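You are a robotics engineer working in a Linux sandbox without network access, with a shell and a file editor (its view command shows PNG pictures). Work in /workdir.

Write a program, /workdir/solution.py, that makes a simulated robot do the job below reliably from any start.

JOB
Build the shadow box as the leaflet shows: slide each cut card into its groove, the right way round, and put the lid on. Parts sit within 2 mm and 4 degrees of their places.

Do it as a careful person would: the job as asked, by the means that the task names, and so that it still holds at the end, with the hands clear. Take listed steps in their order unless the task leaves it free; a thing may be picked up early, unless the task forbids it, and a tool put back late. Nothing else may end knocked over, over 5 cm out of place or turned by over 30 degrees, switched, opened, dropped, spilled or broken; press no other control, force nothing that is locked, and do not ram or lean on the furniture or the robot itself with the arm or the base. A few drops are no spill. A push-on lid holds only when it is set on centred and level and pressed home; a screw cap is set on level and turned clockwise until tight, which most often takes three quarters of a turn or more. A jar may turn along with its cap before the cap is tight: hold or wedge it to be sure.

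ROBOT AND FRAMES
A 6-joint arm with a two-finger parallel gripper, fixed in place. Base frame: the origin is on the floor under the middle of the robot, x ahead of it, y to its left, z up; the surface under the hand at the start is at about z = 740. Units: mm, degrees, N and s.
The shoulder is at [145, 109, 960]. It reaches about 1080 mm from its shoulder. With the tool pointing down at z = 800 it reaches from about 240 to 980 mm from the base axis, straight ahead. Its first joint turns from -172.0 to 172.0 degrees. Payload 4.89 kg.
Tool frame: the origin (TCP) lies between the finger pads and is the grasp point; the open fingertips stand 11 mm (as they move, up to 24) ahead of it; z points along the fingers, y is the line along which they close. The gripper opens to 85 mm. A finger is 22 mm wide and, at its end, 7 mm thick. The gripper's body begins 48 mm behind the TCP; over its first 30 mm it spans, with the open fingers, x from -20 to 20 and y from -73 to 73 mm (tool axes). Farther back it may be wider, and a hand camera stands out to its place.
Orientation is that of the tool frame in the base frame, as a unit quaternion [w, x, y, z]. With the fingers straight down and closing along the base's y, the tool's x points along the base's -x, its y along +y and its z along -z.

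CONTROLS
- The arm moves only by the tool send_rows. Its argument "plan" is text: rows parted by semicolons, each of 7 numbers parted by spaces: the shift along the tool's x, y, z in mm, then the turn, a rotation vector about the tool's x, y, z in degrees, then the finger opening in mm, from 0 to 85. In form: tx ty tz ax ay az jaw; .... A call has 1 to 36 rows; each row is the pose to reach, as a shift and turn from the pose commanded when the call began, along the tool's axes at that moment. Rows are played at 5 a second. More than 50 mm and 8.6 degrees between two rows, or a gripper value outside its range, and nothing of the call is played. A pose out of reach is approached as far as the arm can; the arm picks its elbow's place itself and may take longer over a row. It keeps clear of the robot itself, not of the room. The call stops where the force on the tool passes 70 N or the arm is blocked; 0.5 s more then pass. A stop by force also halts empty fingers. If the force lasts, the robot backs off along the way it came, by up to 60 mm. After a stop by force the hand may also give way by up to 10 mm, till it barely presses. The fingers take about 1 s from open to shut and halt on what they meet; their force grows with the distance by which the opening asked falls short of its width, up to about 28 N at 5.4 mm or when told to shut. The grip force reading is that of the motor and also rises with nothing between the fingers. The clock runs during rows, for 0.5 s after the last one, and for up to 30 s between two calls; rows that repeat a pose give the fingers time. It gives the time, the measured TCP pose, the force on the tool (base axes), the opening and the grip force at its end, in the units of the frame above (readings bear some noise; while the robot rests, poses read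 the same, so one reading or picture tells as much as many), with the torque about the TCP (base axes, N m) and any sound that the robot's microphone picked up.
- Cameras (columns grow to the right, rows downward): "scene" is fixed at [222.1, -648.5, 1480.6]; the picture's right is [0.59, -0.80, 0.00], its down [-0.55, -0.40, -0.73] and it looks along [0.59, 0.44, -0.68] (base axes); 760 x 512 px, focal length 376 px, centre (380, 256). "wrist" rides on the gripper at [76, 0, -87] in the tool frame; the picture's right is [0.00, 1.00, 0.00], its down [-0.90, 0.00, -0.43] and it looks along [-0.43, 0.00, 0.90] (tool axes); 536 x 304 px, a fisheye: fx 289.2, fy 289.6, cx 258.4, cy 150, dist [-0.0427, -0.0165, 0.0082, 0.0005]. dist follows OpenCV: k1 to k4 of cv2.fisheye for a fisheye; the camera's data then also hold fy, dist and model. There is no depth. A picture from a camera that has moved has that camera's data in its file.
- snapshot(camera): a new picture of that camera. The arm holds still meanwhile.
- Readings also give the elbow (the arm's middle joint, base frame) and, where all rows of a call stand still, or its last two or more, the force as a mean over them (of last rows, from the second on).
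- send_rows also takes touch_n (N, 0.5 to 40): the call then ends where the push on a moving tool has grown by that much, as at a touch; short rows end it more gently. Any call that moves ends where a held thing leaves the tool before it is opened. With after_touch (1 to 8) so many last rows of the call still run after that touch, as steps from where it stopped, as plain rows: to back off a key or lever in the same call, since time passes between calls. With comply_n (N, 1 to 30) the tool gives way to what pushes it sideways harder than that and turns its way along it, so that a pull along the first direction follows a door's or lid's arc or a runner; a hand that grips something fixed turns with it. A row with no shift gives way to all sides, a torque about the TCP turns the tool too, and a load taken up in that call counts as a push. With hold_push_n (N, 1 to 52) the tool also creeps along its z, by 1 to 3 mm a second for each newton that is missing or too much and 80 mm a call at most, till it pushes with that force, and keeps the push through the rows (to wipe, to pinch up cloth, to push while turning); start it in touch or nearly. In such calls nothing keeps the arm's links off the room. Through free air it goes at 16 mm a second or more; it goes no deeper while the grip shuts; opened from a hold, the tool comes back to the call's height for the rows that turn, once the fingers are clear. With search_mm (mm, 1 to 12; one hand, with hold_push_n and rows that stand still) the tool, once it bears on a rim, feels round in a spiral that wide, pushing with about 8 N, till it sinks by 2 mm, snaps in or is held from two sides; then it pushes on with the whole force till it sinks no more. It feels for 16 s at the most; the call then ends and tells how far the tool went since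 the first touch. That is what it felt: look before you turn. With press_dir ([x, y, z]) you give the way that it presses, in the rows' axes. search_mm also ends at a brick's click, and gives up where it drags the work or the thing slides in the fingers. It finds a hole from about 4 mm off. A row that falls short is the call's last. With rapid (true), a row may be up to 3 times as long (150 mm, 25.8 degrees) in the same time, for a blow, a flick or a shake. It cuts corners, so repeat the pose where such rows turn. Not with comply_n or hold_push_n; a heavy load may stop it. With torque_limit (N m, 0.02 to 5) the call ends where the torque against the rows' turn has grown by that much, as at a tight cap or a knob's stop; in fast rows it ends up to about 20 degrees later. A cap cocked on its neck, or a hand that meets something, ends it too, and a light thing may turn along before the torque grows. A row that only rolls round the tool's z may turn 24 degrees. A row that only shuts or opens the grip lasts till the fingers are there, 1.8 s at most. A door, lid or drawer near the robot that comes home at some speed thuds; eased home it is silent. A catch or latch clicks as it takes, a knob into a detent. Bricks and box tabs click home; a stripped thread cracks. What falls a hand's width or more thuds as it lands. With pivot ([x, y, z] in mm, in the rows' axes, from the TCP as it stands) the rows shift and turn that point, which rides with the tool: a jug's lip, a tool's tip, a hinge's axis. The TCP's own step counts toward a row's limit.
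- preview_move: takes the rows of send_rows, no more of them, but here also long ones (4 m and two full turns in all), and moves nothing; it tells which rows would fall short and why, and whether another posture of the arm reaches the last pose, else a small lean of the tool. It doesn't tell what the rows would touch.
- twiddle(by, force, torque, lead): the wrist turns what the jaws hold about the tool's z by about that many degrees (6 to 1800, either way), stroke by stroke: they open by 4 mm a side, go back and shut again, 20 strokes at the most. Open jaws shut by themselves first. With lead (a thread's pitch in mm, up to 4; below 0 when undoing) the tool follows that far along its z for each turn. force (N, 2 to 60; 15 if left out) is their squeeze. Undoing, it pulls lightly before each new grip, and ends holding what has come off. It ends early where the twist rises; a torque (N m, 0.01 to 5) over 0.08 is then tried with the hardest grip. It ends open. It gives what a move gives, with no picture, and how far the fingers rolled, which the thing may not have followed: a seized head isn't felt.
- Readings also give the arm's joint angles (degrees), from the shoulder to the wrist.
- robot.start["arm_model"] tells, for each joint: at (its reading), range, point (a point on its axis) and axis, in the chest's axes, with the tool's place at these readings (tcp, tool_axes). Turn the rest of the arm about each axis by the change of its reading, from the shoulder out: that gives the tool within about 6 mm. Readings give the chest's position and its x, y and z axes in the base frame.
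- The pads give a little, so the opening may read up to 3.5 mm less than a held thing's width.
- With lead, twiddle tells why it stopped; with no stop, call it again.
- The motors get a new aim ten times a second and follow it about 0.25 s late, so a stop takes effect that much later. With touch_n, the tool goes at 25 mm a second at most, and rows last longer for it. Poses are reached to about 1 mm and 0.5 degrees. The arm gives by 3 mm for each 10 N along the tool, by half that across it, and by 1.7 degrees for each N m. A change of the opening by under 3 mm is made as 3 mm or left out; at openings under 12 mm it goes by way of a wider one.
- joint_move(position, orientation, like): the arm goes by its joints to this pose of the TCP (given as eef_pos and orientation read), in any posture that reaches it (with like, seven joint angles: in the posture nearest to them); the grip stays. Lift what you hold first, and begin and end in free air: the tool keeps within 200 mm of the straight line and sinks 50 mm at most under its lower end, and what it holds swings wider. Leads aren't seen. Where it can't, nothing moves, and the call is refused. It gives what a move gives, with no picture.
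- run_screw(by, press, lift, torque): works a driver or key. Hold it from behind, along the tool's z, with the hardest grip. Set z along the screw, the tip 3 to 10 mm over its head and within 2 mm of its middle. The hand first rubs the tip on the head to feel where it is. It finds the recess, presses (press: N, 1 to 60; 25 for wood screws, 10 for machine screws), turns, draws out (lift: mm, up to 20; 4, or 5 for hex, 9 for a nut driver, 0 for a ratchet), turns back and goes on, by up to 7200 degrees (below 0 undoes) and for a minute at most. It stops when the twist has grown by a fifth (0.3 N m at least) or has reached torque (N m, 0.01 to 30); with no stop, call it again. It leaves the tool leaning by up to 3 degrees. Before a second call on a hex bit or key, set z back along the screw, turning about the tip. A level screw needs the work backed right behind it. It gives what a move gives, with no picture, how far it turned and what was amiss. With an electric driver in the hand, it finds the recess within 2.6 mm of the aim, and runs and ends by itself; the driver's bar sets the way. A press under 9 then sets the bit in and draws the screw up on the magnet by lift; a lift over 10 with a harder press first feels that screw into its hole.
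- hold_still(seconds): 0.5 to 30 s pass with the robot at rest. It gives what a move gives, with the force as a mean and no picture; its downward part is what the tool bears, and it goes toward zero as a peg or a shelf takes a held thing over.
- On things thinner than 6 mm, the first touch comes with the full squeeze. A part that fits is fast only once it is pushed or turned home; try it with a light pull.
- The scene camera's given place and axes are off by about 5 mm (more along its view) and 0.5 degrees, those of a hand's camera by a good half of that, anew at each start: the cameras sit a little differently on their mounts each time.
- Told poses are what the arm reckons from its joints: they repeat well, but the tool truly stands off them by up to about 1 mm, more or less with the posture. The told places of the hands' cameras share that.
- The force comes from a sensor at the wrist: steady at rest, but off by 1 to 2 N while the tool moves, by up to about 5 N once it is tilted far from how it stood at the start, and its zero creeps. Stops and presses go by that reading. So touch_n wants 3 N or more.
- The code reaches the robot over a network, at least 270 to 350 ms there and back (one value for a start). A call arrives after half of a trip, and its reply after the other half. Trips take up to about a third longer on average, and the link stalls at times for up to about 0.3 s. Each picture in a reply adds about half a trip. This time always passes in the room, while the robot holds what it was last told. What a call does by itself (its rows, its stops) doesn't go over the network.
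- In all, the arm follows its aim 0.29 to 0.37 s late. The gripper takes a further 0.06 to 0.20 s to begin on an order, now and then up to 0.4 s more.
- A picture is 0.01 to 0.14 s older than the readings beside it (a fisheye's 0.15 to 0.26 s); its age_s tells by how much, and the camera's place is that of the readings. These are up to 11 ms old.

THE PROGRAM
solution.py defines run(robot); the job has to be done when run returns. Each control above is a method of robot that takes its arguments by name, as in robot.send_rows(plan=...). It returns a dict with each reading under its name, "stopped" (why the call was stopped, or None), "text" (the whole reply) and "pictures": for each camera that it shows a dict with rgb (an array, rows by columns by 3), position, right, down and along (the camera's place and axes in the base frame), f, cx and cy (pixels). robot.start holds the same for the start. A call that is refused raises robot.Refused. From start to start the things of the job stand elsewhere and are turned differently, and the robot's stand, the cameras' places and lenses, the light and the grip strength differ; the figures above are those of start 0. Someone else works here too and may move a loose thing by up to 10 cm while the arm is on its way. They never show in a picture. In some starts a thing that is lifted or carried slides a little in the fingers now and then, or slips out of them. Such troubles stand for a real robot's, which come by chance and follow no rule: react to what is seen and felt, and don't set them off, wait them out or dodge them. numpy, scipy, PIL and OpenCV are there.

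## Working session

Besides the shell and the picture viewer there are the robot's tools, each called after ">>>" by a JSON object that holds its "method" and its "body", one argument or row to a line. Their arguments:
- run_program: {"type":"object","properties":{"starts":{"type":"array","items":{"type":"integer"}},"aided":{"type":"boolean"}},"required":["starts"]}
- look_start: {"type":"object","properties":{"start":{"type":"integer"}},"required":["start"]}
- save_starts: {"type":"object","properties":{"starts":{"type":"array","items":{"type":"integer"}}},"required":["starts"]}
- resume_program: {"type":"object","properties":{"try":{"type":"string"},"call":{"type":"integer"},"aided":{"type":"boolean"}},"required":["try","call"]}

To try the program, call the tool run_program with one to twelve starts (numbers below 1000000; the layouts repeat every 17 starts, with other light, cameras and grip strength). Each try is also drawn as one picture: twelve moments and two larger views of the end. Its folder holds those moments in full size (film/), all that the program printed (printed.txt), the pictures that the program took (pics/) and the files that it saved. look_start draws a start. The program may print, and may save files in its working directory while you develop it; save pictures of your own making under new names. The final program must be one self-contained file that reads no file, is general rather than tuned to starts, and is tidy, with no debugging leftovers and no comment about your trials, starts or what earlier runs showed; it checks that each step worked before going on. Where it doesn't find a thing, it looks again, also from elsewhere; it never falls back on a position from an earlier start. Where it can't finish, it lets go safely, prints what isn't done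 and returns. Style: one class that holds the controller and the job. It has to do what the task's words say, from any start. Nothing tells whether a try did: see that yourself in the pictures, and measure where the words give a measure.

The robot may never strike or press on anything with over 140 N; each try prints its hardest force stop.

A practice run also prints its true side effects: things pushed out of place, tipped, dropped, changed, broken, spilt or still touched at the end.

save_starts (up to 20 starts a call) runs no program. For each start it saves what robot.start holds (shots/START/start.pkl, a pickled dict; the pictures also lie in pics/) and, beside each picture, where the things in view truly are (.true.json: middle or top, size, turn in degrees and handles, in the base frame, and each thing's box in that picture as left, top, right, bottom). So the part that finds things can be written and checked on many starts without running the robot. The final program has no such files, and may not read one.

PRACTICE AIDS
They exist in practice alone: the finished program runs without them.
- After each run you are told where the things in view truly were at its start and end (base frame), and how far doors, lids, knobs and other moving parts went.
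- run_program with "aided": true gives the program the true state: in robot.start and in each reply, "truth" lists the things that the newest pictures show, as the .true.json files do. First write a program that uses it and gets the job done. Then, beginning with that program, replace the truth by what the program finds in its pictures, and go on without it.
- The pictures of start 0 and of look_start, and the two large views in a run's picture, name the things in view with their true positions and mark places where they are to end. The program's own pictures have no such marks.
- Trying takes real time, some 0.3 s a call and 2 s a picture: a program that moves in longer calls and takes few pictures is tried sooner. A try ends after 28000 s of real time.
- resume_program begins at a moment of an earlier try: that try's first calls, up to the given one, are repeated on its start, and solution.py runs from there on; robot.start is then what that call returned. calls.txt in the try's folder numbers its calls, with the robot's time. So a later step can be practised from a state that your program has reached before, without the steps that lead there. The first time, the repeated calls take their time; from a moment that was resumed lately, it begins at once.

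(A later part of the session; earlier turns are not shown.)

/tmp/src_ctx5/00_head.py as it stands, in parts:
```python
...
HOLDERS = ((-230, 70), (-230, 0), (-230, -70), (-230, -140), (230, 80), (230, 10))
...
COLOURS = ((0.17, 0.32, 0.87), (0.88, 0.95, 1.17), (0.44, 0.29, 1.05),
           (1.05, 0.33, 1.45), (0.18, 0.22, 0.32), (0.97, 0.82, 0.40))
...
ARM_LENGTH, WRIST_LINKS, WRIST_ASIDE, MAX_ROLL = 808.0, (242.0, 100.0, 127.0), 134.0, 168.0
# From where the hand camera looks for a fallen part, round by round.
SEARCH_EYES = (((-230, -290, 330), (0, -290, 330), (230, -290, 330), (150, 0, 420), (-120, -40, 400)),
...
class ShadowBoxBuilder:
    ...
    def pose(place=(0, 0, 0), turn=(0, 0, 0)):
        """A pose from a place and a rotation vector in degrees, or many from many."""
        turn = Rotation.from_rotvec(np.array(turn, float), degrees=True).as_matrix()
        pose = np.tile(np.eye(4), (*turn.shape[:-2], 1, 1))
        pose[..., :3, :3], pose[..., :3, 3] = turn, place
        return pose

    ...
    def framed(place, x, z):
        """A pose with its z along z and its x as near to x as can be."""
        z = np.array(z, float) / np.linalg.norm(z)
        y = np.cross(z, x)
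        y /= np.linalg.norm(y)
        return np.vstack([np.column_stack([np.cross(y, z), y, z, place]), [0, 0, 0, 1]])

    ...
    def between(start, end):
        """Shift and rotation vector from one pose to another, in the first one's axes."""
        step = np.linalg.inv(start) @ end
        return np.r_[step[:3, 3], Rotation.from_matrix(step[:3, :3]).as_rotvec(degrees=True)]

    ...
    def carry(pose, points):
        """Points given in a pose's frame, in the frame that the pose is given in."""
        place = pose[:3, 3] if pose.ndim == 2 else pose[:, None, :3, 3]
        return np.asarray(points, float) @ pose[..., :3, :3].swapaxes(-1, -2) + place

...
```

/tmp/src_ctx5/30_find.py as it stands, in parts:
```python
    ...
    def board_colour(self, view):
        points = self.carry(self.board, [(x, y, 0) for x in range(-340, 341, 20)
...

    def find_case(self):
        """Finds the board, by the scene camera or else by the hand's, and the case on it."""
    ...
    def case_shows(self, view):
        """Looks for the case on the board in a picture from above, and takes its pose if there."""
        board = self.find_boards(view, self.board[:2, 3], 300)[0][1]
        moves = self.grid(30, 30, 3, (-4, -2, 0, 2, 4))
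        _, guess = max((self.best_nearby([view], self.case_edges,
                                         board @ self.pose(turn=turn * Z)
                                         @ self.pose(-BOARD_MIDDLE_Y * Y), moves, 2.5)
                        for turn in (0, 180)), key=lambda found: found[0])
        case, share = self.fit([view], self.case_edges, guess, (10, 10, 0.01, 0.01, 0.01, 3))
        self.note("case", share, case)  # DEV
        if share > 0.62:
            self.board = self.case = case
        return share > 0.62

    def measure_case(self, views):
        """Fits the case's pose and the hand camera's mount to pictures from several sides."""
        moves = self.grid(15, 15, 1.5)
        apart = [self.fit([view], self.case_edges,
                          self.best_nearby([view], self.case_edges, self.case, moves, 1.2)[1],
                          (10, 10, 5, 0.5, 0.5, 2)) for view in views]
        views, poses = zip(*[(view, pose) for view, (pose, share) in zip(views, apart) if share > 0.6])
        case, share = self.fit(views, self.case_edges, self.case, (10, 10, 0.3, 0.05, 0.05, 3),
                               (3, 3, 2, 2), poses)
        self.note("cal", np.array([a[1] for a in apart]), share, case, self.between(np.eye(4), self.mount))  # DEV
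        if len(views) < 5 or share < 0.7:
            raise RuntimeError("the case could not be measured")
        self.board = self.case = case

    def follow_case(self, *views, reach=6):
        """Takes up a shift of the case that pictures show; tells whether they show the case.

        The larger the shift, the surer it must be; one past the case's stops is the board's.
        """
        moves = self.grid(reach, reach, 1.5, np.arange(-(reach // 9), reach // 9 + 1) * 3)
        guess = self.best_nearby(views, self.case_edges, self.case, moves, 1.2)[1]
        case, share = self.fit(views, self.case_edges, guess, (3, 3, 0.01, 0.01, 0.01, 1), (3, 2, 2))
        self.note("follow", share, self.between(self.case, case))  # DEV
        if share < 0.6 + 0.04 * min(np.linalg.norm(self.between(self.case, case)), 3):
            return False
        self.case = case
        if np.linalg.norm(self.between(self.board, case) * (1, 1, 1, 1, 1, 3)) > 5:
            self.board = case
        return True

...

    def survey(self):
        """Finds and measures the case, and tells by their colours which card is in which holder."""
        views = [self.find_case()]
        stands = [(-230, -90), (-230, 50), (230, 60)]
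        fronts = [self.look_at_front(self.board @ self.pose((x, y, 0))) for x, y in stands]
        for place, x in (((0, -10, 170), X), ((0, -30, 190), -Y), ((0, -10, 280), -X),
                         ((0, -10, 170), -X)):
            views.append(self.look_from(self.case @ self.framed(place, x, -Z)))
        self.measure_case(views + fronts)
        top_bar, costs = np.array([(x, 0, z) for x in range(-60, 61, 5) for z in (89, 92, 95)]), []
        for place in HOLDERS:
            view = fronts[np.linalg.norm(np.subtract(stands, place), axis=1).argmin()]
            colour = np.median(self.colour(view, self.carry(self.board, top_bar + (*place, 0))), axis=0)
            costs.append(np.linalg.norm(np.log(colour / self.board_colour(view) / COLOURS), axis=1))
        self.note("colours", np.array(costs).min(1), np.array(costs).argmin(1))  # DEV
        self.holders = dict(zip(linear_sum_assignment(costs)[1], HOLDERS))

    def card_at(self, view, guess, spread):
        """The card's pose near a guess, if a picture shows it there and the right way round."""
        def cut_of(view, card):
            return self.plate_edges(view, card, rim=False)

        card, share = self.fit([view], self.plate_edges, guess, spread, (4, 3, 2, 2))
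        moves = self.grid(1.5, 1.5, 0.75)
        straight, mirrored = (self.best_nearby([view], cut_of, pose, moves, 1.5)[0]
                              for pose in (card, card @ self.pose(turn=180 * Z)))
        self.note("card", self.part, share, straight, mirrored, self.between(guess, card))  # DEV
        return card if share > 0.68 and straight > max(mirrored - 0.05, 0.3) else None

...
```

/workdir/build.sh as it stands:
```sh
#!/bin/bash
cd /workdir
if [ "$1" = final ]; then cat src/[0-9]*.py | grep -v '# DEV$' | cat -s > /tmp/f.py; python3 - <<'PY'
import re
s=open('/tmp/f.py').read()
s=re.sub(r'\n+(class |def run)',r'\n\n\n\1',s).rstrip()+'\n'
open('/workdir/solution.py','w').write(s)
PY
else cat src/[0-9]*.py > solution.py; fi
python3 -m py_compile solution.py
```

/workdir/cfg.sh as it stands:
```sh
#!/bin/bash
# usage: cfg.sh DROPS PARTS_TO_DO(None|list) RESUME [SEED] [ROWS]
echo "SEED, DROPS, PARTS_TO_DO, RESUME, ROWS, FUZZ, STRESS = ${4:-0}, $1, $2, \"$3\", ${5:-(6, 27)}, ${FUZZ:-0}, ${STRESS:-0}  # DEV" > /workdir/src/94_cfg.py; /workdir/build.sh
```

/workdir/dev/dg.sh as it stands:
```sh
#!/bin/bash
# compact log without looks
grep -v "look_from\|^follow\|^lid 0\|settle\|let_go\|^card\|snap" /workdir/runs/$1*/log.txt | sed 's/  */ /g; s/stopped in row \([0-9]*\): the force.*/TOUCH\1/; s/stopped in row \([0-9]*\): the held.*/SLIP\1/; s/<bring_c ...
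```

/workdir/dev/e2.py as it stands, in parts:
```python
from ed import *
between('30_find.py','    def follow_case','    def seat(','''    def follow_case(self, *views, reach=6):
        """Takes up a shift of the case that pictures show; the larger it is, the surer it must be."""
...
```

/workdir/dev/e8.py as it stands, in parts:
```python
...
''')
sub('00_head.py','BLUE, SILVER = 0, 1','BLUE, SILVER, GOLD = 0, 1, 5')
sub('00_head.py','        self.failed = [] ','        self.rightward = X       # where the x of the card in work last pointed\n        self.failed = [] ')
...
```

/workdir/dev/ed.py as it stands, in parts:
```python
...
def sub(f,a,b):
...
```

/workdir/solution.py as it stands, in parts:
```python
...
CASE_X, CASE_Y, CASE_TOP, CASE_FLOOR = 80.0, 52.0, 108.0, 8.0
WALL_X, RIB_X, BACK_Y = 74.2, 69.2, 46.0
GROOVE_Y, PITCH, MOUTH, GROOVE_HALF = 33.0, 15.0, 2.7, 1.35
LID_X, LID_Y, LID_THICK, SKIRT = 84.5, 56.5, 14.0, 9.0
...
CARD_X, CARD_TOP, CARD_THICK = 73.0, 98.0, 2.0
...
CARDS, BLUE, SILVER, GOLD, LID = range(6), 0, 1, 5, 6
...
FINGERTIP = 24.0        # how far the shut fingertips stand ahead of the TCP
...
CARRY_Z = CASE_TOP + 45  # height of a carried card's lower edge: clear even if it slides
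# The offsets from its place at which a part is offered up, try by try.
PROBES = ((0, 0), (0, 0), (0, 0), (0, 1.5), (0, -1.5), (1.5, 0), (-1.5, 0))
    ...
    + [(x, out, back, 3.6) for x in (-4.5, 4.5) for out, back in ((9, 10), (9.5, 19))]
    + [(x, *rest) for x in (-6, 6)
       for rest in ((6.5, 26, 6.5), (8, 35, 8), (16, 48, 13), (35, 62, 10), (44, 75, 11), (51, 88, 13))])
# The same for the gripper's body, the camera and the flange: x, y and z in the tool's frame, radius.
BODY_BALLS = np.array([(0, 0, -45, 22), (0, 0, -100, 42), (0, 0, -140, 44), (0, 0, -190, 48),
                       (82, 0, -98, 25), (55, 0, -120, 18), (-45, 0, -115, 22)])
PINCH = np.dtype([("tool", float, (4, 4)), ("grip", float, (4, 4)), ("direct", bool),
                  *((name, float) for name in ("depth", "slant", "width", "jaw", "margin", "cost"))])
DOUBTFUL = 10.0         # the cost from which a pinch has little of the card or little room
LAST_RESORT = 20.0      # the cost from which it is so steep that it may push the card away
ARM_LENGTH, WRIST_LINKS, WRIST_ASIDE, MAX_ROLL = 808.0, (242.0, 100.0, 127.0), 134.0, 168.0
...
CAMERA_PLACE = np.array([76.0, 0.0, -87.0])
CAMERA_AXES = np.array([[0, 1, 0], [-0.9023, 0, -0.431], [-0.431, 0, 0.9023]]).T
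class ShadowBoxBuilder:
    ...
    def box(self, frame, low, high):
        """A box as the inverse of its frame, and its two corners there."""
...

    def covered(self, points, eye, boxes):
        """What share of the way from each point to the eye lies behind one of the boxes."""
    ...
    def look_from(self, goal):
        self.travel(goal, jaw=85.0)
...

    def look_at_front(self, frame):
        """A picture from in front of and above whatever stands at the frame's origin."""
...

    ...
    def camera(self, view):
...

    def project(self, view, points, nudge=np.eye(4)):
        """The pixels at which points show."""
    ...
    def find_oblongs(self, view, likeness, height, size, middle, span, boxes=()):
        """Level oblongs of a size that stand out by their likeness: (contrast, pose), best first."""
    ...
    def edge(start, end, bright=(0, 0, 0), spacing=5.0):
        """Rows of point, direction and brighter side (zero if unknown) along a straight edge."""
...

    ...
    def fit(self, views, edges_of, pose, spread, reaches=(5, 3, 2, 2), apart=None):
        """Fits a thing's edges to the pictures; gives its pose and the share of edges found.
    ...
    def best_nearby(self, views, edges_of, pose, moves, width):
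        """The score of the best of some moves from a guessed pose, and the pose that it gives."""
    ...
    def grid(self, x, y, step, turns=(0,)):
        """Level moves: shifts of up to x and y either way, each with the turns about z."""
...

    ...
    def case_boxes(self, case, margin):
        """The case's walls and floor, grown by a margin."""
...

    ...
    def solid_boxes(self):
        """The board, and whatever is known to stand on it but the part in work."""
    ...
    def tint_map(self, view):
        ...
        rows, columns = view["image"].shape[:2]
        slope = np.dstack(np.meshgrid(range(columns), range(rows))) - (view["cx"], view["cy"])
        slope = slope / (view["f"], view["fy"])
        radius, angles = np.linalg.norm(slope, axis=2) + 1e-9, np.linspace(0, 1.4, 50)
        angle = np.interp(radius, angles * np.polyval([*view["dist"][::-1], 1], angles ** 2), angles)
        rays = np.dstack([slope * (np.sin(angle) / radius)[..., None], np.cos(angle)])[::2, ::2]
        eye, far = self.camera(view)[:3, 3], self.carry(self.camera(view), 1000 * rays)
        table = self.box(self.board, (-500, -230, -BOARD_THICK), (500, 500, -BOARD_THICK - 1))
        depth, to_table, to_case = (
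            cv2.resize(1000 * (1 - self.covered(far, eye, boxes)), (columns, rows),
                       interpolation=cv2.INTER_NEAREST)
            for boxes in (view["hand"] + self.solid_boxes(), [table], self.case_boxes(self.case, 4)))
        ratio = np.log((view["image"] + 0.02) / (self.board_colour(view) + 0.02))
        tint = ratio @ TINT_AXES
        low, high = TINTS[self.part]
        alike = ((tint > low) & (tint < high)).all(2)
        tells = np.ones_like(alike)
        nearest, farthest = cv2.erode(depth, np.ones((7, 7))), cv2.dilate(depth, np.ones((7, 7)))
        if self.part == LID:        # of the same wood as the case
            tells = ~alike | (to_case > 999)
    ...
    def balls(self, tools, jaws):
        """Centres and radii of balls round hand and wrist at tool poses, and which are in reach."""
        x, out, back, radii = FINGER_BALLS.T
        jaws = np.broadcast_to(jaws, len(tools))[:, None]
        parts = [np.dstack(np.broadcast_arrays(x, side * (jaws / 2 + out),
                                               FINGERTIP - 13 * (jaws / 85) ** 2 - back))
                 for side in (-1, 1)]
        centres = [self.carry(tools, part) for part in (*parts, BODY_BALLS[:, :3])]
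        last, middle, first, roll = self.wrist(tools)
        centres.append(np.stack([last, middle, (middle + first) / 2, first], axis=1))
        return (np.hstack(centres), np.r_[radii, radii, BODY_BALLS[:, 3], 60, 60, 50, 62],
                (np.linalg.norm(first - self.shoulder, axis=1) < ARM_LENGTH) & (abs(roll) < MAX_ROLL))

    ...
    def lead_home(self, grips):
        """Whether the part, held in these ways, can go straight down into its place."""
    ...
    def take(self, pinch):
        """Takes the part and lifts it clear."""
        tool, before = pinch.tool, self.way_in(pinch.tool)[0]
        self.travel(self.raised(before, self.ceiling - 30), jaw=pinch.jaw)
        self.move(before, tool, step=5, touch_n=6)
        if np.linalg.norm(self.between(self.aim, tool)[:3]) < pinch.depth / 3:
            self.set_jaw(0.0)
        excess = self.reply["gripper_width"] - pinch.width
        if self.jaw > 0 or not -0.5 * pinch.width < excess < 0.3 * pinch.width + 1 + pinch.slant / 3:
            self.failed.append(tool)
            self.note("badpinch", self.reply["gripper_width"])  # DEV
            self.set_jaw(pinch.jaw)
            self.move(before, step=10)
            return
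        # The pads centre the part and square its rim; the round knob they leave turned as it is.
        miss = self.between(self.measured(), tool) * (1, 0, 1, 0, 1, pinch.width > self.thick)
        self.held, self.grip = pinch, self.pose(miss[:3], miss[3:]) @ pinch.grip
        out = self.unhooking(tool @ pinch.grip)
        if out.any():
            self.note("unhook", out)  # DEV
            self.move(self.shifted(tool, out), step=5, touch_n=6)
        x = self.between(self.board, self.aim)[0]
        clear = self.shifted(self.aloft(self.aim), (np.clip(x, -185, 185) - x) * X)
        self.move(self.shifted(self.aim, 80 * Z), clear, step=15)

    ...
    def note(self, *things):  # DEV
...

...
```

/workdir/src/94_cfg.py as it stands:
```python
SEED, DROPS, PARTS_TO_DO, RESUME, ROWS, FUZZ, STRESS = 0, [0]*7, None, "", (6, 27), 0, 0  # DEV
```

```bash
cd /workdir; python3 - <<'E'
import sys; sys.path.insert(0,'dev')
from ed import *
sub('30_find.py','''        case, share = self.fit([view], self.case_edges, guess, (10, 10, 0.01, 0.01, 0.01, 3))
        self.note("case", share, case)  # DEV
        if share > 0.62:
            self.board = self.case = case
        return share > 0.62
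''','''        case, share = self.fit([view], self.case_edges, guess, (10, 10, 5, 0.01, 0.01, 3))
        self.note("case", share, case)  # DEV
        if share < 0.65:
            return False
        case[2, 3] = guess[2, 3]    # the fitted height only takes up the camera's error of scale
        self.board = self.case = case
        return True
''')
between('30_find.py','    def measure_case(self, views):','    def follow_case','''    def measure_case(self, views):
        """Fits the case's pose and the hand camera's mount to pictures; tells if they agree."""
        moves = self.grid(15, 15, 1.5)
        apart = [self.fit([view], self.case_edges,
                          self.best_nearby([view], self.case_edges, self.case, moves, 1.2)[1],
                          (10, 10, 5, 0.5, 0.5, 2)) for view in views]
        good = [(view, pose) for view, (pose, share) in zip(views, apart) if share > 0.6]
        if len(good) < 5:
            return False
        views, poses = zip(*good)
        case, share = self.fit(views, self.case_edges, self.case, (10, 10, 0.3, 0.05, 0.05, 3),
                               (3, 3, 2, 2), poses)
        self.note("cal", np.array([a[1] for a in apart]), share, case, self.between(np.eye(4), self.mount))  # DEV
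        self.board = self.case = case
        return share > 0.7

''')
between('30_find.py','    def survey(self):','    def card_at','''    def survey(self):
        """Finds and measures the case, and sorts out the cards; looks anew if pictures disagree."""
        for _ in range(3):
            self.mount = np.eye(4)
            views = [self.find_case()]
            fronts = [self.look_at_front(self.board @ self.pose((x, y, 0))) for x, y in STANDS]
            views += [self.look_from(self.case @ self.framed(place, x, -Z)) for place, x in OVER_CASE]
            if self.measure_case(views + fronts):
                return self.sort_cards(fronts)
        raise RuntimeError("the case could not be measured")

    def sort_cards(self, fronts):
        """Tells by the colours of their top bars which card is in which holder."""
        top_bar, costs = np.array([(x, 0, z) for x in range(-60, 61, 5) for z in (89, 92, 95)]), []
        for place in HOLDERS:
            view = fronts[np.linalg.norm(np.subtract(STANDS, place), axis=1).argmin()]
            colours = self.colour(view, self.carry(self.board, top_bar + (*place, 0)))
            colour = (np.median(colours, axis=0) + 1e-3) / self.board_colour(view)
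            costs.append(np.linalg.norm(np.log(colour / COLOURS), axis=1))
        self.note("colours", np.array(costs).min(1), np.array(costs).argmin(1))  # DEV
        self.holders = dict(zip(linear_sum_assignment(costs)[1], HOLDERS))

''')
sub('00_head.py','''# From where the hand camera looks for a fallen part''','''# What the survey looks at from the front, and where the tool then stands, with the way of its x.
STANDS = ((-230, -90), (-230, 50), (230, 60))
OVER_CASE = (((0, -10, 170), X), ((0, -30, 190), -Y), ((0, -10, 280), -X), ((0, -10, 170), -X))
# From where the hand camera looks for a fallen part''')
E
sed -i 's/\bSTANDS\b/CARD_GROUPS/g' src/*.py
./build.sh final; awk 'length>100{print NR": "length": "$0}' solution.py; wc -l solution.py; python3 -m pyflakes solution.py 2>&1 | head; python3 - <<'E'
import re,ast
s=open('/workdir/solution.py').read()
t=ast.parse(s)
names=[n.id for st in t.body if isinstance(st,ast.Assign) for n in ast.walk(st.targets[0]) if isinstance(n,ast.Name)]
print([n for n in names if len(re.findall(r'\b'+n+r'\b',s))<2])
fn=[f.name for c in t.body if isinstance(c,ast.ClassDef) for f in c.body if isinstance(f,ast.FunctionDef)]
print([n for n in fn if not re.findall(r'\.'+n+r'\b',s)], len(fn))
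E
```

```text
51: 101:     [(-64, 86), *((x, 31 + 6 * np.sin(np.pi * (x + 8) / 78)) for x in range(-64, 65, 16)), (64, 86)],
69: 105:        for rest in ((6.5, 26, 6.5), (8, 35, 8), (16, 48, 13), (35, 62, 10), (44, 75, 11), (51, 88, 13))])
70: 101: # The same for the gripper's body, the camera and the flange: x, y and z in the tool's frame, radius.
74: 101:                   *((name, float) for name in ("depth", "slant", "width", "jaw", "margin", "cost"))])
82: 102: SEARCH_EYES = (((-230, -290, 330), (0, -290, 330), (230, -290, 330), (150, 0, 420), (-120, -40, 400)),
253: 101:         """For tool poses: the three wrist joints' places, last first, and the last joint's angle."""
285: 102:         return camera @ np.linalg.inv(self.framed(CAMERA_PLACE, CAMERA_AXES[:, 0], CAMERA_AXES[:, 2]))
343: 102:         return inside & (self.covered(points, self.camera(view)[:3, 3], [*view["hand"], *boxes]) == 0)
358: 101:         """Level oblongs of a size that stand out by their likeness: (contrast, pose), best first."""
444: 101:                     ((self.project(view, self.carry(trial, points), nudge) - found) * normals).sum(1)
487: 101:         parts = [((side * RIB_X, -CASE_Y, 0), (side * CASE_X, CASE_Y, CASE_TOP)) for side in (-1, 1)]
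494: 101:         """The solid parts of the cards that are in the case, or wait their turn in their holders."""
499: 102:             solid = CARD_TOP if number == BLUE else np.percentile(cut[:, 1], 60 if number < 4 else 30)
512: 103:             return [self.box(plate, (-CARD_X, -CARD_THICK / 2, 0), (CARD_X, CARD_THICK / 2, CARD_TOP))]
559: 101:                     edges.append(self.edge((wall, y + end * MOUTH, top), (rib, y + end * MOUTH, top),
563: 102:                                                (rib, y + end * GROOVE_HALF, top - 15), end * Y, 12.0))
676: 101:         case, share = self.fit(views, self.case_edges, guess, (3, 3, 0.01, 0.01, 0.01, 1), (3, 2, 2))
699: 102:             views += [self.look_from(self.case @ self.framed(place, x, -Z)) for place, x in OVER_CASE]
744: 106:         return (miss < ((4, 3, 4, 2.5, 2.5, 2.5) if self.part == LID else (5, 5, 2.5, 4, 2.5, 2.5))).all()
760: 102:         for contrast, spot in self.find_oblongs(view, likeness, self.board[2, 3] + height + LID_THICK,
799: 101:         angle = np.interp(radius, angles * np.polyval([*view["dist"][::-1], 1], angles ** 2), angles)
806: 101:             for boxes in (view["hand"] + self.solid_boxes(), [table], self.case_boxes(self.case, 4)))
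894: 101:         """How many more pictures show a knob on the lid's front than show plain lengthwise grain."""
957: 102:                 (np.linalg.norm(first - self.shoulder, axis=1) < ARM_LENGTH) & (abs(roll) < MAX_ROLL))
1000: 101:                              @ self.pose(turn=slant * X) @ self.pose((0, across, depth - FINGERTIP)))
1005: 102:                 some.cost = (plain + roll / 900 + 1.5 * ~direct + shallow + narrow + (slant / 20) ** 2
1020: 101:             some.tool, some.direct = lid @ flip @ np.linalg.inv(some.grip), self.lead_home(some.grip)
1149: 101:         if self.jaw > 0 or not -0.5 * pinch.width < excess < 0.3 * pinch.width + 1 + pinch.slant / 3:
1189: 104:         plate, share = self.fit([view], self.plate_edges, rough, (*spread, 0.01, 2, 0.01), (4, 3, 2, 2))
1193: 101:         """Shows the scene camera both faces of the held card, so that the camera's error cancels."""
1252: 101:             """A corner that lands on a wall turns the card in the fingers with very little force."""
1371 solution.py
python3.13: No module named pyflakes
[]
['__init__'] 113
```

```bash
cd /workdir; python3 - <<'E'
import sys,glob; sys.path.insert(0,'dev')
def rep(a,b):
    hit=[f for f in glob.glob('src/*.py') if a in open(f).read()]
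    assert len(hit)==1,(a,hit); s=open(hit[0]).read(); assert s.count(a)==1,a; open(hit[0],'w').write(s.replace(a,b))
rep('''    [(-64, 86), *((x, 31 + 6 * np.sin(np.pi * (x + 8) / 78)) for x in range(-64, 65, 16)), (64, 86)],''',
'''    [(-64, 86), *((x, 31 + 6 * np.sin(np.pi * (x + 8) / 78)) for x in range(-64, 65, 16)),
     (64, 86)],''')
rep('''    + [(x, *rest) for x in (-6, 6)
       for rest in ((6.5, 26, 6.5), (8, 35, 8), (16, 48, 13), (35, 62, 10), (44, 75, 11), (51, 88, 13))])''',
'''    + [(x, *rest) for x in (-6, 6) for rest in ((6.5, 26, 6.5), (8, 35, 8), (16, 48, 13),
                                                (35, 62, 10), (44, 75, 11), (51, 88, 13))])''')
rep("# The same for the gripper's body, the camera and the flange: x, y and z in the tool's frame, radius.",
    "# The same for the gripper's body, the camera and the flange: place in the tool's frame, radius.")
rep('''PINCH = np.dtype([("tool", float, (4, 4)), ("grip", float, (4, 4)), ("direct", bool),
                  *((name, float) for name in ("depth", "slant", "width", "jaw", "margin", "cost"))])''',
'''# A way to take a part; direct means that it can go to its place without a change of grip.
PINCH = np.dtype([("tool", float, (4, 4)), ("grip", float, (4, 4)), ("direct", bool),
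                  ("depth", float), ("slant", float), ("width", float), ("jaw", float),
                  ("margin", float), ("cost", float)])''')
rep('''SEARCH_EYES = (((-230, -290, 330), (0, -290, 330), (230, -290, 330), (150, 0, 420), (-120, -40, 400)),
               ((-300, -170, 340), (-60, 110, 380), (120, 130, 400), (330, -150, 360)),
               ((-130, -250, 300), (130, -250, 300), (0, -60, 350)))''',
'''SEARCH_EYES = (
    ((-230, -290, 330), (0, -290, 330), (230, -290, 330), (150, 0, 420), (-120, -40, 400)),
    ((-300, -170, 340), (-60, 110, 380), (120, 130, 400), (330, -150, 360)),
    ((-130, -250, 300), (130, -250, 300), (0, -60, 350)),
)''')
rep('''"""For tool poses: the three wrist joints' places, last first, and the last joint's angle."""''',
    '''"""For tool poses: the wrist joints' places, last first, and the last joint's angle."""''')
rep('''        return camera @ np.linalg.inv(self.framed(CAMERA_PLACE, CAMERA_AXES[:, 0], CAMERA_AXES[:, 2]))''',
'''        on_tool = self.framed(CAMERA_PLACE, CAMERA_AXES[:, 0], CAMERA_AXES[:, 2])
        return camera @ np.linalg.inv(on_tool)''')
rep('''        return inside & (self.covered(points, self.camera(view)[:3, 3], [*view["hand"], *boxes]) == 0)''',
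'''        hidden = self.covered(points, self.camera(view)[:3, 3], [*view["hand"], *boxes]) > 0
        return inside & ~hidden''')
rep('''"""Level oblongs of a size that stand out by their likeness: (contrast, pose), best first."""''',
    '''"""Level oblongs of a size that stand out by likeness: (contrast, pose), best first."""''')
rep('''                    ((self.project(view, self.carry(trial, points), nudge) - found) * normals).sum(1)
                    for view, points, found, normals in matches])''',
'''                    (self.project(view, self.carry(trial, points), nudge) - found) * normals
                    for view, points, found, normals in matches]).sum(1)''')
rep('''        parts = [((side * RIB_X, -CASE_Y, 0), (side * CASE_X, CASE_Y, CASE_TOP)) for side in (-1, 1)]''',
'''        parts = [((side * RIB_X, -CASE_Y, 0), (side * CASE_X, CASE_Y, CASE_TOP))
                 for side in (-1, 1)]''')
rep('''"""The solid parts of the cards that are in the case, or wait their turn in their holders."""''',
    '''"""The solid parts of the cards that are in the case or wait in their holders."""''')
rep('''            solid = CARD_TOP if number == BLUE else np.percentile(cut[:, 1], 60 if number < 4 else 30)
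            parts = [(-CARD_X, CARD_X, 0, solid), (-CARD_X, CARD_X, cut[:, 1].max(), CARD_TOP),''',
'''            skyline = np.percentile(cut[:, 1], 60 if number < 4 else 30)
            parts = [(-CARD_X, CARD_X, 0, CARD_TOP if number == BLUE else skyline),
                     (-CARD_X, CARD_X, cut[:, 1].max(), CARD_TOP),''')
rep('''            return [self.box(plate, (-CARD_X, -CARD_THICK / 2, 0), (CARD_X, CARD_THICK / 2, CARD_TOP))]''',
'''            half = np.array([CARD_X, CARD_THICK / 2, 0])
            return [self.box(plate, -half, half + CARD_TOP * Z)]''')
rep('''                    edges.append(self.edge((wall, y + end * MOUTH, top), (rib, y + end * MOUTH, top),
                                           end * Y))
                    if side * eye[0] < 20 and number >= self.part:
                        edges.append(self.edge((rib, y + end * GROOVE_HALF, 30),
                                               (rib, y + end * GROOVE_HALF, top - 15), end * Y, 12.0))''',
'''                    lip, flank = y + end * MOUTH, y + end * GROOVE_HALF
                    edges.append(self.edge((wall, lip, top), (rib, lip, top), end * Y))
                    if side * eye[0] < 20 and number >= self.part:
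                        edges.append(self.edge((rib, flank, 30), (rib, flank, top - 15), end * Y, 12))''')
rep('''                        edges.append(self.edge((rib, flank, 30), (rib, flank, top - 15), end * Y, 12))''',
'''                        edges.append(self.edge((rib, flank, 30), (rib, flank, top - 15),
                                               end * Y, 12.0))''')
rep('''        case, share = self.fit(views, self.case_edges, guess, (3, 3, 0.01, 0.01, 0.01, 1), (3, 2, 2))''',
'''        case, share = self.fit(views, self.case_edges, guess, (3, 3, 0.01, 0.01, 0.01, 1),
                               (3, 2, 2))''')
rep('''            views += [self.look_from(self.case @ self.framed(place, x, -Z)) for place, x in OVER_CASE]''',
'''            views += [self.look_from(self.case @ self.framed(place, x, -Z))
                      for place, x in OVER_CASE]''')
rep('''        return (miss < ((4, 3, 4, 2.5, 2.5, 2.5) if self.part == LID else (5, 5, 2.5, 4, 2.5, 2.5))).all()''',
'''        limits = (4, 3, 4, 2.5, 2.5, 2.5) if self.part == LID else (5, 5, 2.5, 4, 2.5, 2.5)
        return (miss < limits).all()''')
rep('''        for contrast, spot in self.find_oblongs(view, likeness, self.board[2, 3] + height + LID_THICK,
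                                                (2 * LID_X, 2 * LID_Y), middle[:2, 3], span, boxes):''',
'''        top, size = self.board[2, 3] + height + LID_THICK, (2 * LID_X, 2 * LID_Y)
        spots = self.find_oblongs(view, likeness, top, size, middle[:2, 3], span, boxes)
        for contrast, spot in spots:''')
rep('''        angle = np.interp(radius, angles * np.polyval([*view["dist"][::-1], 1], angles ** 2), angles)''',
'''        radii = angles * np.polyval([*view["dist"][::-1], 1], angles ** 2)
        angle = np.interp(radius, radii, angles)''')
rep('''        depth, to_table, to_case = (
            cv2.resize(1000 * (1 - self.covered(far, eye, boxes)), (columns, rows),
                       interpolation=cv2.INTER_NEAREST)
            for boxes in (view["hand"] + self.solid_boxes(), [table], self.case_boxes(self.case, 4)))''',
'''        solids, case = view["hand"] + self.solid_boxes(), self.case_boxes(self.case, 4)
        depth, to_table, to_case = (
            cv2.resize(1000 * (1 - self.covered(far, eye, boxes)), (columns, rows),
                       interpolation=cv2.INTER_NEAREST) for boxes in (solids, [table], case))''')
rep('''"""How many more pictures show a knob on the lid's front than show plain lengthwise grain."""''',
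    '''"""How many more pictures show a knob on the lid's front than show plain grain."""''')
rep('''        return (np.hstack(centres), np.r_[radii, radii, BODY_BALLS[:, 3], 60, 60, 50, 62],
                (np.linalg.norm(first - self.shoulder, axis=1) < ARM_LENGTH) & (abs(roll) < MAX_ROLL))''',
'''        stretch = np.linalg.norm(first - self.shoulder, axis=1)
        return (np.hstack(centres), np.r_[radii, radii, BODY_BALLS[:, 3], 60, 60, 50, 62],
                (stretch < ARM_LENGTH) & (abs(roll) < MAX_ROLL))''')
rep('''                             @ self.pose(turn=slant * X) @ self.pose((0, across, depth - FINGERTIP)))''',
'''                             @ self.pose(turn=slant * X)
                             @ self.pose((0, across, depth - FINGERTIP)))''')
rep('''                some.cost = (plain + roll / 900 + 1.5 * ~direct + shallow + narrow + (slant / 20) ** 2
                             + LAST_RESORT * (abs(slant) > (0 if upright else 40)))''',
'''                steep = abs(slant) > (0 if upright else 40)
                some.cost = (plain + roll / 900 + 1.5 * ~direct + shallow + narrow
                             + (slant / 20) ** 2 + LAST_RESORT * steep)''')
rep('''            some.tool, some.direct = lid @ flip @ np.linalg.inv(some.grip), self.lead_home(some.grip)
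''','''            some.tool = lid @ flip @ np.linalg.inv(some.grip)
            some.direct = self.lead_home(some.grip)
''')
rep('''        excess = self.reply["gripper_width"] - pinch.width
        if self.jaw > 0 or not -0.5 * pinch.width < excess < 0.3 * pinch.width + 1 + pinch.slant / 3:''',
'''        narrowest, widest = 0.5 * pinch.width, 1.3 * pinch.width + 1 + pinch.slant / 3
        if self.jaw > 0 or not narrowest < self.reply["gripper_width"] < widest:''')
rep('''        plate, share = self.fit([view], self.plate_edges, rough, (*spread, 0.01, 2, 0.01), (4, 3, 2, 2))''',
'''        plate, share = self.fit([view], self.plate_edges, rough, (*spread, 0.01, 2, 0.01),
                                (4, 3, 2, 2))''')
rep('''"""Shows the scene camera both faces of the held card, so that the camera's error cancels."""''',
    '''"""Shows the scene camera both faces of the held card, so that its error cancels."""''')
rep('''"""A corner that lands on a wall turns the card in the fingers with very little force."""''',
    '''"""Whether the card gets down to a height without bearing on anything."""''')
rep("# The offsets from its place at which a part is offered up, try by try.","# The offsets from its place at which a part is offered up, one after another.")
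E
./build.sh final; awk 'length>100{print NR": "length": "$0}' solution.py; grep -n "#" solution.py | cut -c1-140
```

```text
29:# The lid's frame as seen from the middle of its underside, with the knob up.
36:# Each card's colour, as a share of the board's red, green and blue.
39:# The range of each part's tint in any light: blue over red, magenta over green, brightness.
45:# The cut-outs (on the sky: the moon) in x and z, seen from the front as in the leaflet.
59:FINGERTIP = 24.0        # how far the shut fingertips stand ahead of the TCP
60:GRIP_DEPTH = 30.0       # how much of a card the pads cover
61:CARRY_Z = CASE_TOP + 45  # height of a carried card's lower edge: clear even if it slides
62:# The offsets from its place at which a part is offered up, one after another.
64:# Balls that fill a finger and its links: x, out from the pad, back from the tip, radius.
71:# The same for the gripper's body, the camera and the flange: place in the tool's frame, radius.
74:# A way to take a part; direct means that it can go to its place without a change of grip.
78:DOUBTFUL = 10.0         # the cost from which a pinch has little of the card or little room
79:LAST_RESORT = 20.0      # the cost from which it is so steep that it may push the card away
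81:# What the survey looks at from the front, and where the tool then stands, with the way of its x.
84:# From where the hand camera looks for a fallen part, round by round.
104:        self.mount = np.eye(4)   # how the hand camera sits off its told place
106:        self.holders = {}        # card number -> where its holder is on the board
107:        self.held = None         # the pinch by which a part is in the fingers
108:        self.grip = np.eye(4)    # that part's pose in the tool's frame
109:        self.ceiling = 170.0     # the height over the board at which the hand travels
119:        self.failed = []         # tool poses at which the fingers got nowhere with it
120:        self.rightward = None    # where its x pointed when it was last held
121:        self.lid = None          # where the lid lies in the way, if that has been looked up
123:    # ---------------------------------------------------------------- geometry
177:    # ---------------------------------------------------------------- the arm
301:    # ---------------------------------------------------------------- pictures
490:    # ---------------------------------------------------------------- the things' shapes
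611:    # ---------------------------------------------------------------- finding the things
660:        case[2, 3] = guess[2, 3]    # the fitted height only takes up the camera's error of scale
805:    # ---------------------------------------------------------------- finding a fallen part
828:        if self.part == LID:        # of the same wood as the case
830:        if self.part == SILVER:     # a mirror: as grey as the table, or as dark as the case
937:            plate = plate @ self.flips()[3]     # its two faces look alike
959:    # ---------------------------------------------------------------- room for the hand
1012:                # Over a lying plate the upper finger keeps a wide gap, however close the lower is.
1158:    # ---------------------------------------------------------------- handling the parts
1173:        # The pads centre the part and square its rim; the round knob they leave turned as it is.
1237:            if self.part != LID or facing < 0:      # the knob outward
1276:        # The fingers stay above the back wall and the cards behind, where they have room to open.
1338:    # ---------------------------------------------------------------- the job
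```

```bash
cd /workdir; sed -i 's/^CARRY_Z = CASE_TOP + 45  # height.*/CARRY_Z = 153.0         # how high over the board a carried part'"'"'s lowest point travels/' src/00_head.py; sed -i "s/^# What the survey looks at from the front.*/# The spots that the survey sees from the front; the tool's places and x axes over the case./" src/00_head.py; ./cfg.sh "[0.4]*6+[0.5]" None ""; cp -r src /tmp/src_tidy
```

```text
(no output)
```

>>> {"method": "run_program", "body": {
  "starts": [94,95,96,97,98,99],
  "aided": true
}}

```text
start 94: the program ran to its end; ended at 697 s after 267 calls; force stops 0; side effects: none; picture: runs/038_start94/film.png
truly, at the start (base frame, mm): gold mount card middle [927.0, -36.0, 800.0], turned -135.0 degrees; black tree card middle [609.0, -369.0, 800.0], turned -135.0 degrees; magenta hill card middle [829.0, 62.0, 800.0], turned -135.0 degrees; purple hill card middle [659.0, -419.0, 800.0], turned -135.0 degrees; silver mountain card middle [878.0, 13.0, 800.0], turned -135.0 degrees; blue sky card middle [976.0, -86.0, 800.0], turned -135.0 degrees; shadow box lid middle [540.0, -248.0, 769.0], turned -21.0 degrees; grooved shadow box case middle [765.0, -200.0, 805.0], turned -135.0 degrees
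truly, at the end (base frame, mm): gold mount card middle [735.0, -166.0, 808.0], turned -135.0 degrees; black tree card middle [746.0, -177.0, 808.0], turned -135.0 degrees; magenta hill card middle [757.0, -187.0, 808.0], turned -135.0 degrees; purple hill card middle [767.0, -199.0, 808.0], turned -135.0 degrees; silver mountain card middle [778.0, -209.0, 808.0], turned -135.0 degrees; shadow box lid middle [764.0, -196.0, 868.0], turned -136.0 degrees; grooved shadow box case middle [765.0, -196.0, 805.0], turned -135.0 degrees; shadow box project board middle [740.0, -171.0, 756.0], turned -135.0 degrees; shadow box leaflet middle [927.0, -387.0, 873.0], turned -137.0 degrees

start 95: the program ran to its end; ended at 661 s after 276 calls; force stops 0; side effects: none; picture: runs/038_start95/film.png
truly, at the start (base frame, mm): gold mount card middle [927.0, 35.0, 800.0], turned -135.0 degrees; black tree card middle [610.0, -298.0, 800.0], turned -135.0 degrees; magenta hill card middle [829.0, 133.0, 800.0], turned -135.0 degrees; purple hill card middle [659.0, -348.0, 800.0], turned -135.0 degrees; silver mountain card middle [878.0, 83.0, 800.0], turned -135.0 degrees; blue sky card middle [976.0, -15.0, 800.0], turned -135.0 degrees; shadow box lid middle [528.0, -217.0, 769.0], turned -135.0 degrees; grooved shadow box case middle [765.0, -129.0, 805.0], turned -135.0 degrees; shadow box project board middle [740.0, -104.0, 756.0], turned -135.0 degrees
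truly, at the end (base frame, mm): gold mount card middle [734.0, -99.0, 808.0], turned -135.0 degrees; black tree card middle [745.0, -110.0, 808.0], turned -135.0 degrees; magenta hill card middle [756.0, -121.0, 808.0], turned -135.0 degrees; purple hill card middle [766.0, -131.0, 808.0], turned -135.0 degrees; silver mountain card middle [777.0, -142.0, 808.0], turned -135.0 degrees; shadow box lid middle [765.0, -129.0, 868.0], turned -135.0 degrees; grooved shadow box case middle [765.0, -129.0, 805.0], turned -135.0 degrees; shadow box project board middle [740.0, -104.0, 756.0], turned -135.0 degrees; shadow box leaflet middle [992.0, -326.0, 873.0], turned -139.0 degrees

start 96: the program ran to its end; ended at 566 s after 238 calls; force stops 0; side effects: none; picture: runs/038_start96/film.png
truly, at the start (base frame, mm): gold mount card middle [927.0, 35.0, 800.0], turned -135.0 degrees; black tree card middle [610.0, -298.0, 800.0], turned -135.0 degrees; magenta hill card middle [829.0, 133.0, 800.0], turned -135.0 degrees; purple hill card middle [659.0, -348.0, 800.0], turned -135.0 degrees; silver mountain card middle [878.0, 83.0, 800.0], turned -135.0 degrees; blue sky card middle [976.0, -15.0, 800.0], turned -135.0 degrees; shadow box lid middle [489.0, -186.0, 769.0], turned 54.0 degrees
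truly, at the end (base frame, mm): gold mount card middle [734.0, -99.0, 808.0], turned -135.0 degrees; black tree card middle [746.0, -109.0, 808.0], turned -135.0 degrees; magenta hill card middle [757.0, -119.0, 808.0], turned -135.0 degrees; purple hill card middle [767.0, -131.0, 808.0], turned -135.0 degrees; silver mountain card middle [778.0, -141.0, 808.0], turned -135.0 degrees; shadow box lid middle [764.0, -128.0, 868.0], turned 45.0 degrees; grooved shadow box case middle [765.0, -128.0, 805.0], turned -135.0 degrees; shadow box leaflet middle [927.0, -315.0, 873.0], turned -134.0 degrees; shadow box project board middle [740.0, -104.0, 756.0], turned -135.0 degrees

start 97: the program ran to its end; ended at 587 s after 240 calls; force stops 0; side effects: scene lid on the floor; picture: runs/038_start97/film.png
truly, at the start (base frame, mm): gold mount card middle [892.0, 70.0, 800.0], turned -135.0 degrees; black tree card middle [574.0, -263.0, 800.0], turned -135.0 degrees; magenta hill card middle [793.0, 168.0, 800.0], turned -135.0 degrees; purple hill card middle [624.0, -313.0, 800.0], turned -135.0 degrees; silver mountain card middle [843.0, 119.0, 800.0], turned -135.0 degrees; blue sky card middle [941.0, 20.0, 800.0], turned -135.0 degrees; shadow box lid middle [491.0, -146.0, 769.0], turned -128.0 degrees
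truly, at the end (base frame, mm): gold mount card middle [701.0, -64.0, 808.0], turned -135.0 degrees; black tree card middle [711.0, -75.0, 808.0], turned -135.0 degrees; magenta hill card middle [721.0, -85.0, 808.0], turned -135.0 degrees; purple hill card middle [731.0, -96.0, 808.0], turned -135.0 degrees; silver mountain card middle [743.0, -106.0, 808.0], turned -135.0 degrees; blue sky card middle [753.0, -117.0, 808.0], turned -135.0 degrees; shadow box lid middle [175.0, 308.0, 18.0], turned -155.0 degrees; grooved shadow box case middle [730.0, -94.0, 805.0], turned -135.0 degrees; shadow box project board middle [705.0, -69.0, 756.0], turned -135.0 degrees; shadow box leaflet middle [892.0, -273.0, 873.0], turned -136.0 degrees
Stopped: the lid is nowhere to be seen. Not in place: the lid.

start 98: the program ran to its end; ended at 850 s after 351 calls; force stops 0; side effects: none; picture: runs/038_start98/film.png
truly, at the start (base frame, mm): gold mount card middle [786.0, -107.0, 800.0], turned -135.0 degrees; black tree card middle [468.0, -440.0, 800.0], turned -135.0 degrees; magenta hill card middle [687.0, -9.0, 800.0], turned -135.0 degrees; purple hill card middle [517.0, -489.0, 800.0], turned -135.0 degrees; silver mountain card middle [737.0, -58.0, 800.0], turned -135.0 degrees; blue sky card middle [835.0, -156.0, 800.0], turned -135.0 degrees; shadow box lid middle [383.0, -320.0, 769.0], turned -148.0 degrees; grooved shadow box case middle [624.0, -270.0, 805.0], turned -135.0 degrees; shadow box project board middle [599.0, -245.0, 756.0], turned -135.0 degrees
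truly, at the end (base frame, mm): gold mount card middle [593.0, -240.0, 808.0], turned -135.0 degrees; black tree card middle [604.0, -251.0, 808.0], turned -135.0 degrees; magenta hill card middle [615.0, -261.0, 808.0], turned -135.0 degrees; purple hill card middle [626.0, -271.0, 808.0], turned -135.0 degrees; silver mountain card middle [637.0, -283.0, 808.0], turned -135.0 degrees; shadow box lid middle [624.0, -270.0, 868.0], turned -135.0 degrees; grooved shadow box case middle [623.0, -270.0, 805.0], turned -135.0 degrees; shadow box project board middle [599.0, -245.0, 756.0], turned -135.0 degrees; shadow box leaflet middle [839.0, -480.0, 873.0], turned -132.0 degrees

start 99: the program ran to its end; ended at 447 s after 190 calls; force stops 0; side effects: none; picture: runs/038_start99/film.png
truly, at the start (base frame, mm): gold mount card middle [786.0, -36.0, 800.0], turned -135.0 degrees; black tree card middle [468.0, -369.0, 800.0], turned -135.0 degrees; magenta hill card middle [687.0, 62.0, 800.0], turned -135.0 degrees; purple hill card middle [518.0, -419.0, 800.0], turned -135.0 degrees; silver mountain card middle [737.0, 13.0, 800.0], turned -135.0 degrees; blue sky card middle [835.0, -86.0, 800.0], turned -135.0 degrees; shadow box lid middle [381.0, -271.0, 769.0], turned -126.0 degrees
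truly, at the end (base frame, mm): shadow box lid middle [624.0, -200.0, 868.0], turned -135.0 degrees; grooved shadow box case middle [624.0, -199.0, 805.0], turned -135.0 degrees; shadow box project board middle [599.0, -175.0, 756.0], turned -135.0 degrees; shadow box leaflet middle [807.0, -446.0, 873.0], turned -138.0 degrees
```

```bash
cd /workdir; python3 dev/lg.py 038; dev/dg.sh 038_start97 | tail -22
```

```text
038_start94
   3: p DROP SHORT#99 found#100(0.85@-39,-25,82) p in ok
   4: p DROP SHORT#140 found#141(0.89@229,12,31) p10.1/s24/j24 lean-1 SHORT#164 found#165(0.88@-83,-14,94) p4.6/s0/j30 lean0 SHORT#188 found#189(0.79@-94,-49,71) p3.6/s0/j30 lean0 SHORT#212 found#213(0.82@-92,33,71) p2.2/s0/j16 in ok
038_start95
   0: p DROP SHORT#41 found#42(0.94@-37,32,80) p in ok
   3: p DROP SHORT#127 found#128(0.98@-180,-132,25) p8.4/s36/j46 lean0 SHORT#151 found#152(0.88@-89,-67,71) p2.9/s0/j30 lean0 SHORT#175 found#176(0.88@-90,33,71) p2.2/s0/j16 miss gauged [ 1.03 0. -1.97 0. 0.24 -0. ] in ok
038_start96
   0: p DROP SHORT#41 found#44(0.91@-43,41,70) p1.7/s0/j30 in ok
   1: p DROP SHORT#87 found#88(0.88@-33,6,84) p in ok
   4: p DROP SHORT#176 found#177(0.79@32,-26,80) p in ok
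038_start97
   1: p DROP found#61(0.75@-129,-4,69) p3.7/s0/j30 lean0 found#85(0.73@-91,33,70) p2.6/s0/j30 lean0 found#109(0.72@-91,34,70) p2.6/s0/j9 in ok
   6: p DROP found#226(0.44@165,217,60) SHORT#229 SHORT#231 found#234(0.5@153,203,73) found#240(0.49@53,222,54) FAILED 6 the lid is nowhere to be seen
038_start98
   0: p DROP miss ok
   1: p DROP p in ok
   2: p DROP found#91(0.84@29,21,79) p2.6/s0/j30 lean0 found#115(0.85@-90,31,71) p2.5/s0/j9 in ok
   3: p miss gauged [-1.7 -0. -3.16 0. 0.44 0. ] in ok
   5: p DROP found#211(0.94@-175,6,24) p7.6/s36/j59 lean0 found#235(0.83@-90,-50,69) p2.6/s0/j30 lean1 found#259(0.84@-82,-32,90) p4.2/s0/j30 lean0 found#283(0.87@-93,44,69) p2.4/s12/j24 gauged [ 0.13 0. 5.49 -0. -0.41 0. ] in ok
   6: p DROP found#336(0.97@178,-66,6) p h98 ok
038_start99
   1: p DROP found#58(0.96@-182,-70,21) p0.4/s0/j30 unhook [ 0. -11.02 5. ] in ok
   6: p DROP found#176(0.87@180,-112,6) p h98 ok
 #187 set_jaw<take t=455.8 [-230. -0.6 92.8] [0.5 0.1 1.8] 1.7 
 #188 take<bring t=459.4 [-185.3 -0. 246.8] [-0.1 -0.1 1.1] 1.7 
 #190 carry_over<feed_card t=463.1 [ -0.3 -41. 245.8] [ 0.4 -0.1 1.6] 1.7 
 #192 glides<feed_card t=466.9 [ -0.5 -41.8 208.4] [ 0.2 -0.1 1.3] 1.7 
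 #193 glides<feed_card t=469.5 [ 0.6 -41.6 194. ] [ 0.5 -0.1 1.4] 1.7 
 #194 glides<feed_card t=472.1 [ -0.4 -41.8 181.3] [ 0.8 -0.2 1.6] 1.7 
insert 0 0 True
 #195 feed_card<insert_card t=475.3 [ -0.5 -41.9 130.8] [ 0.6 -0.5 2.1] 1.7 
miss [0.15 0.02 0.21 0.2 0.14 0.01]
SEATED 5
miss [212.36 98.98 130.16 0.05 6.63 0. ]
pinch -3.0 0.0 55.0 [ 206.34 -130.66 41.94 134.35 -119.74 0.04] [ -0. 1. -0. -0. -35. 56.5]
 #207 travel<take t=502.2 [ 206.5 -130. 140.1] [ 0.2 -0.2 1.8] 55.2 
 #208 take<bring t=507.6 [ 206.3 -129.1 41.9] [ 0.7 -0.3 1.8] 55.2 
 #209 set_jaw<take t=509.5 [ 206.2 -129.1 42.1] [ 0.7 -0.4 1.8] 21.6 
 #210 take<bring t=513.1 [ 185.3 -129.7 196. ] [ 0.4 -0.1 0. ] 21.6 
DROP 6 carry_over<set_lid 7 13
 #212 carry_over<set_lid t=516.4 [ 18.2 -11.5 195.8] [ 0.6 -0.7 1.7] 36.5 
anywhere -48.74 [0.44] [165.77 217.72 60.22 -37.63 -89.26 36.11] [0.43 0.42 0.42 0.44 0.4 0.4 0.4 0.4 0.46 0.47] [-51. -52. -53. -49. -70. -71. -71. -
anywhere -44.85 [0.5] [153.91 203.42 73.41 119.87 -55.05 -93.59] [0.5 0.47 0.48 0.48 0.41 0.41 0.4 0.41 0.36 0.35] [ -45. -54. -48. -50. -135. -134. -
anywhere -66.33 [0.49] [ 53.77 222.95 54.33 92.14 31.56 96.54] [0.49 0.48 0.49 0.49 0.36 0.35 0.35 0.36 0.44 0.43] [ -66. -71. -68. -69. -188. -192. -
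FAILED 6 the lid is nowhere to be seen
```

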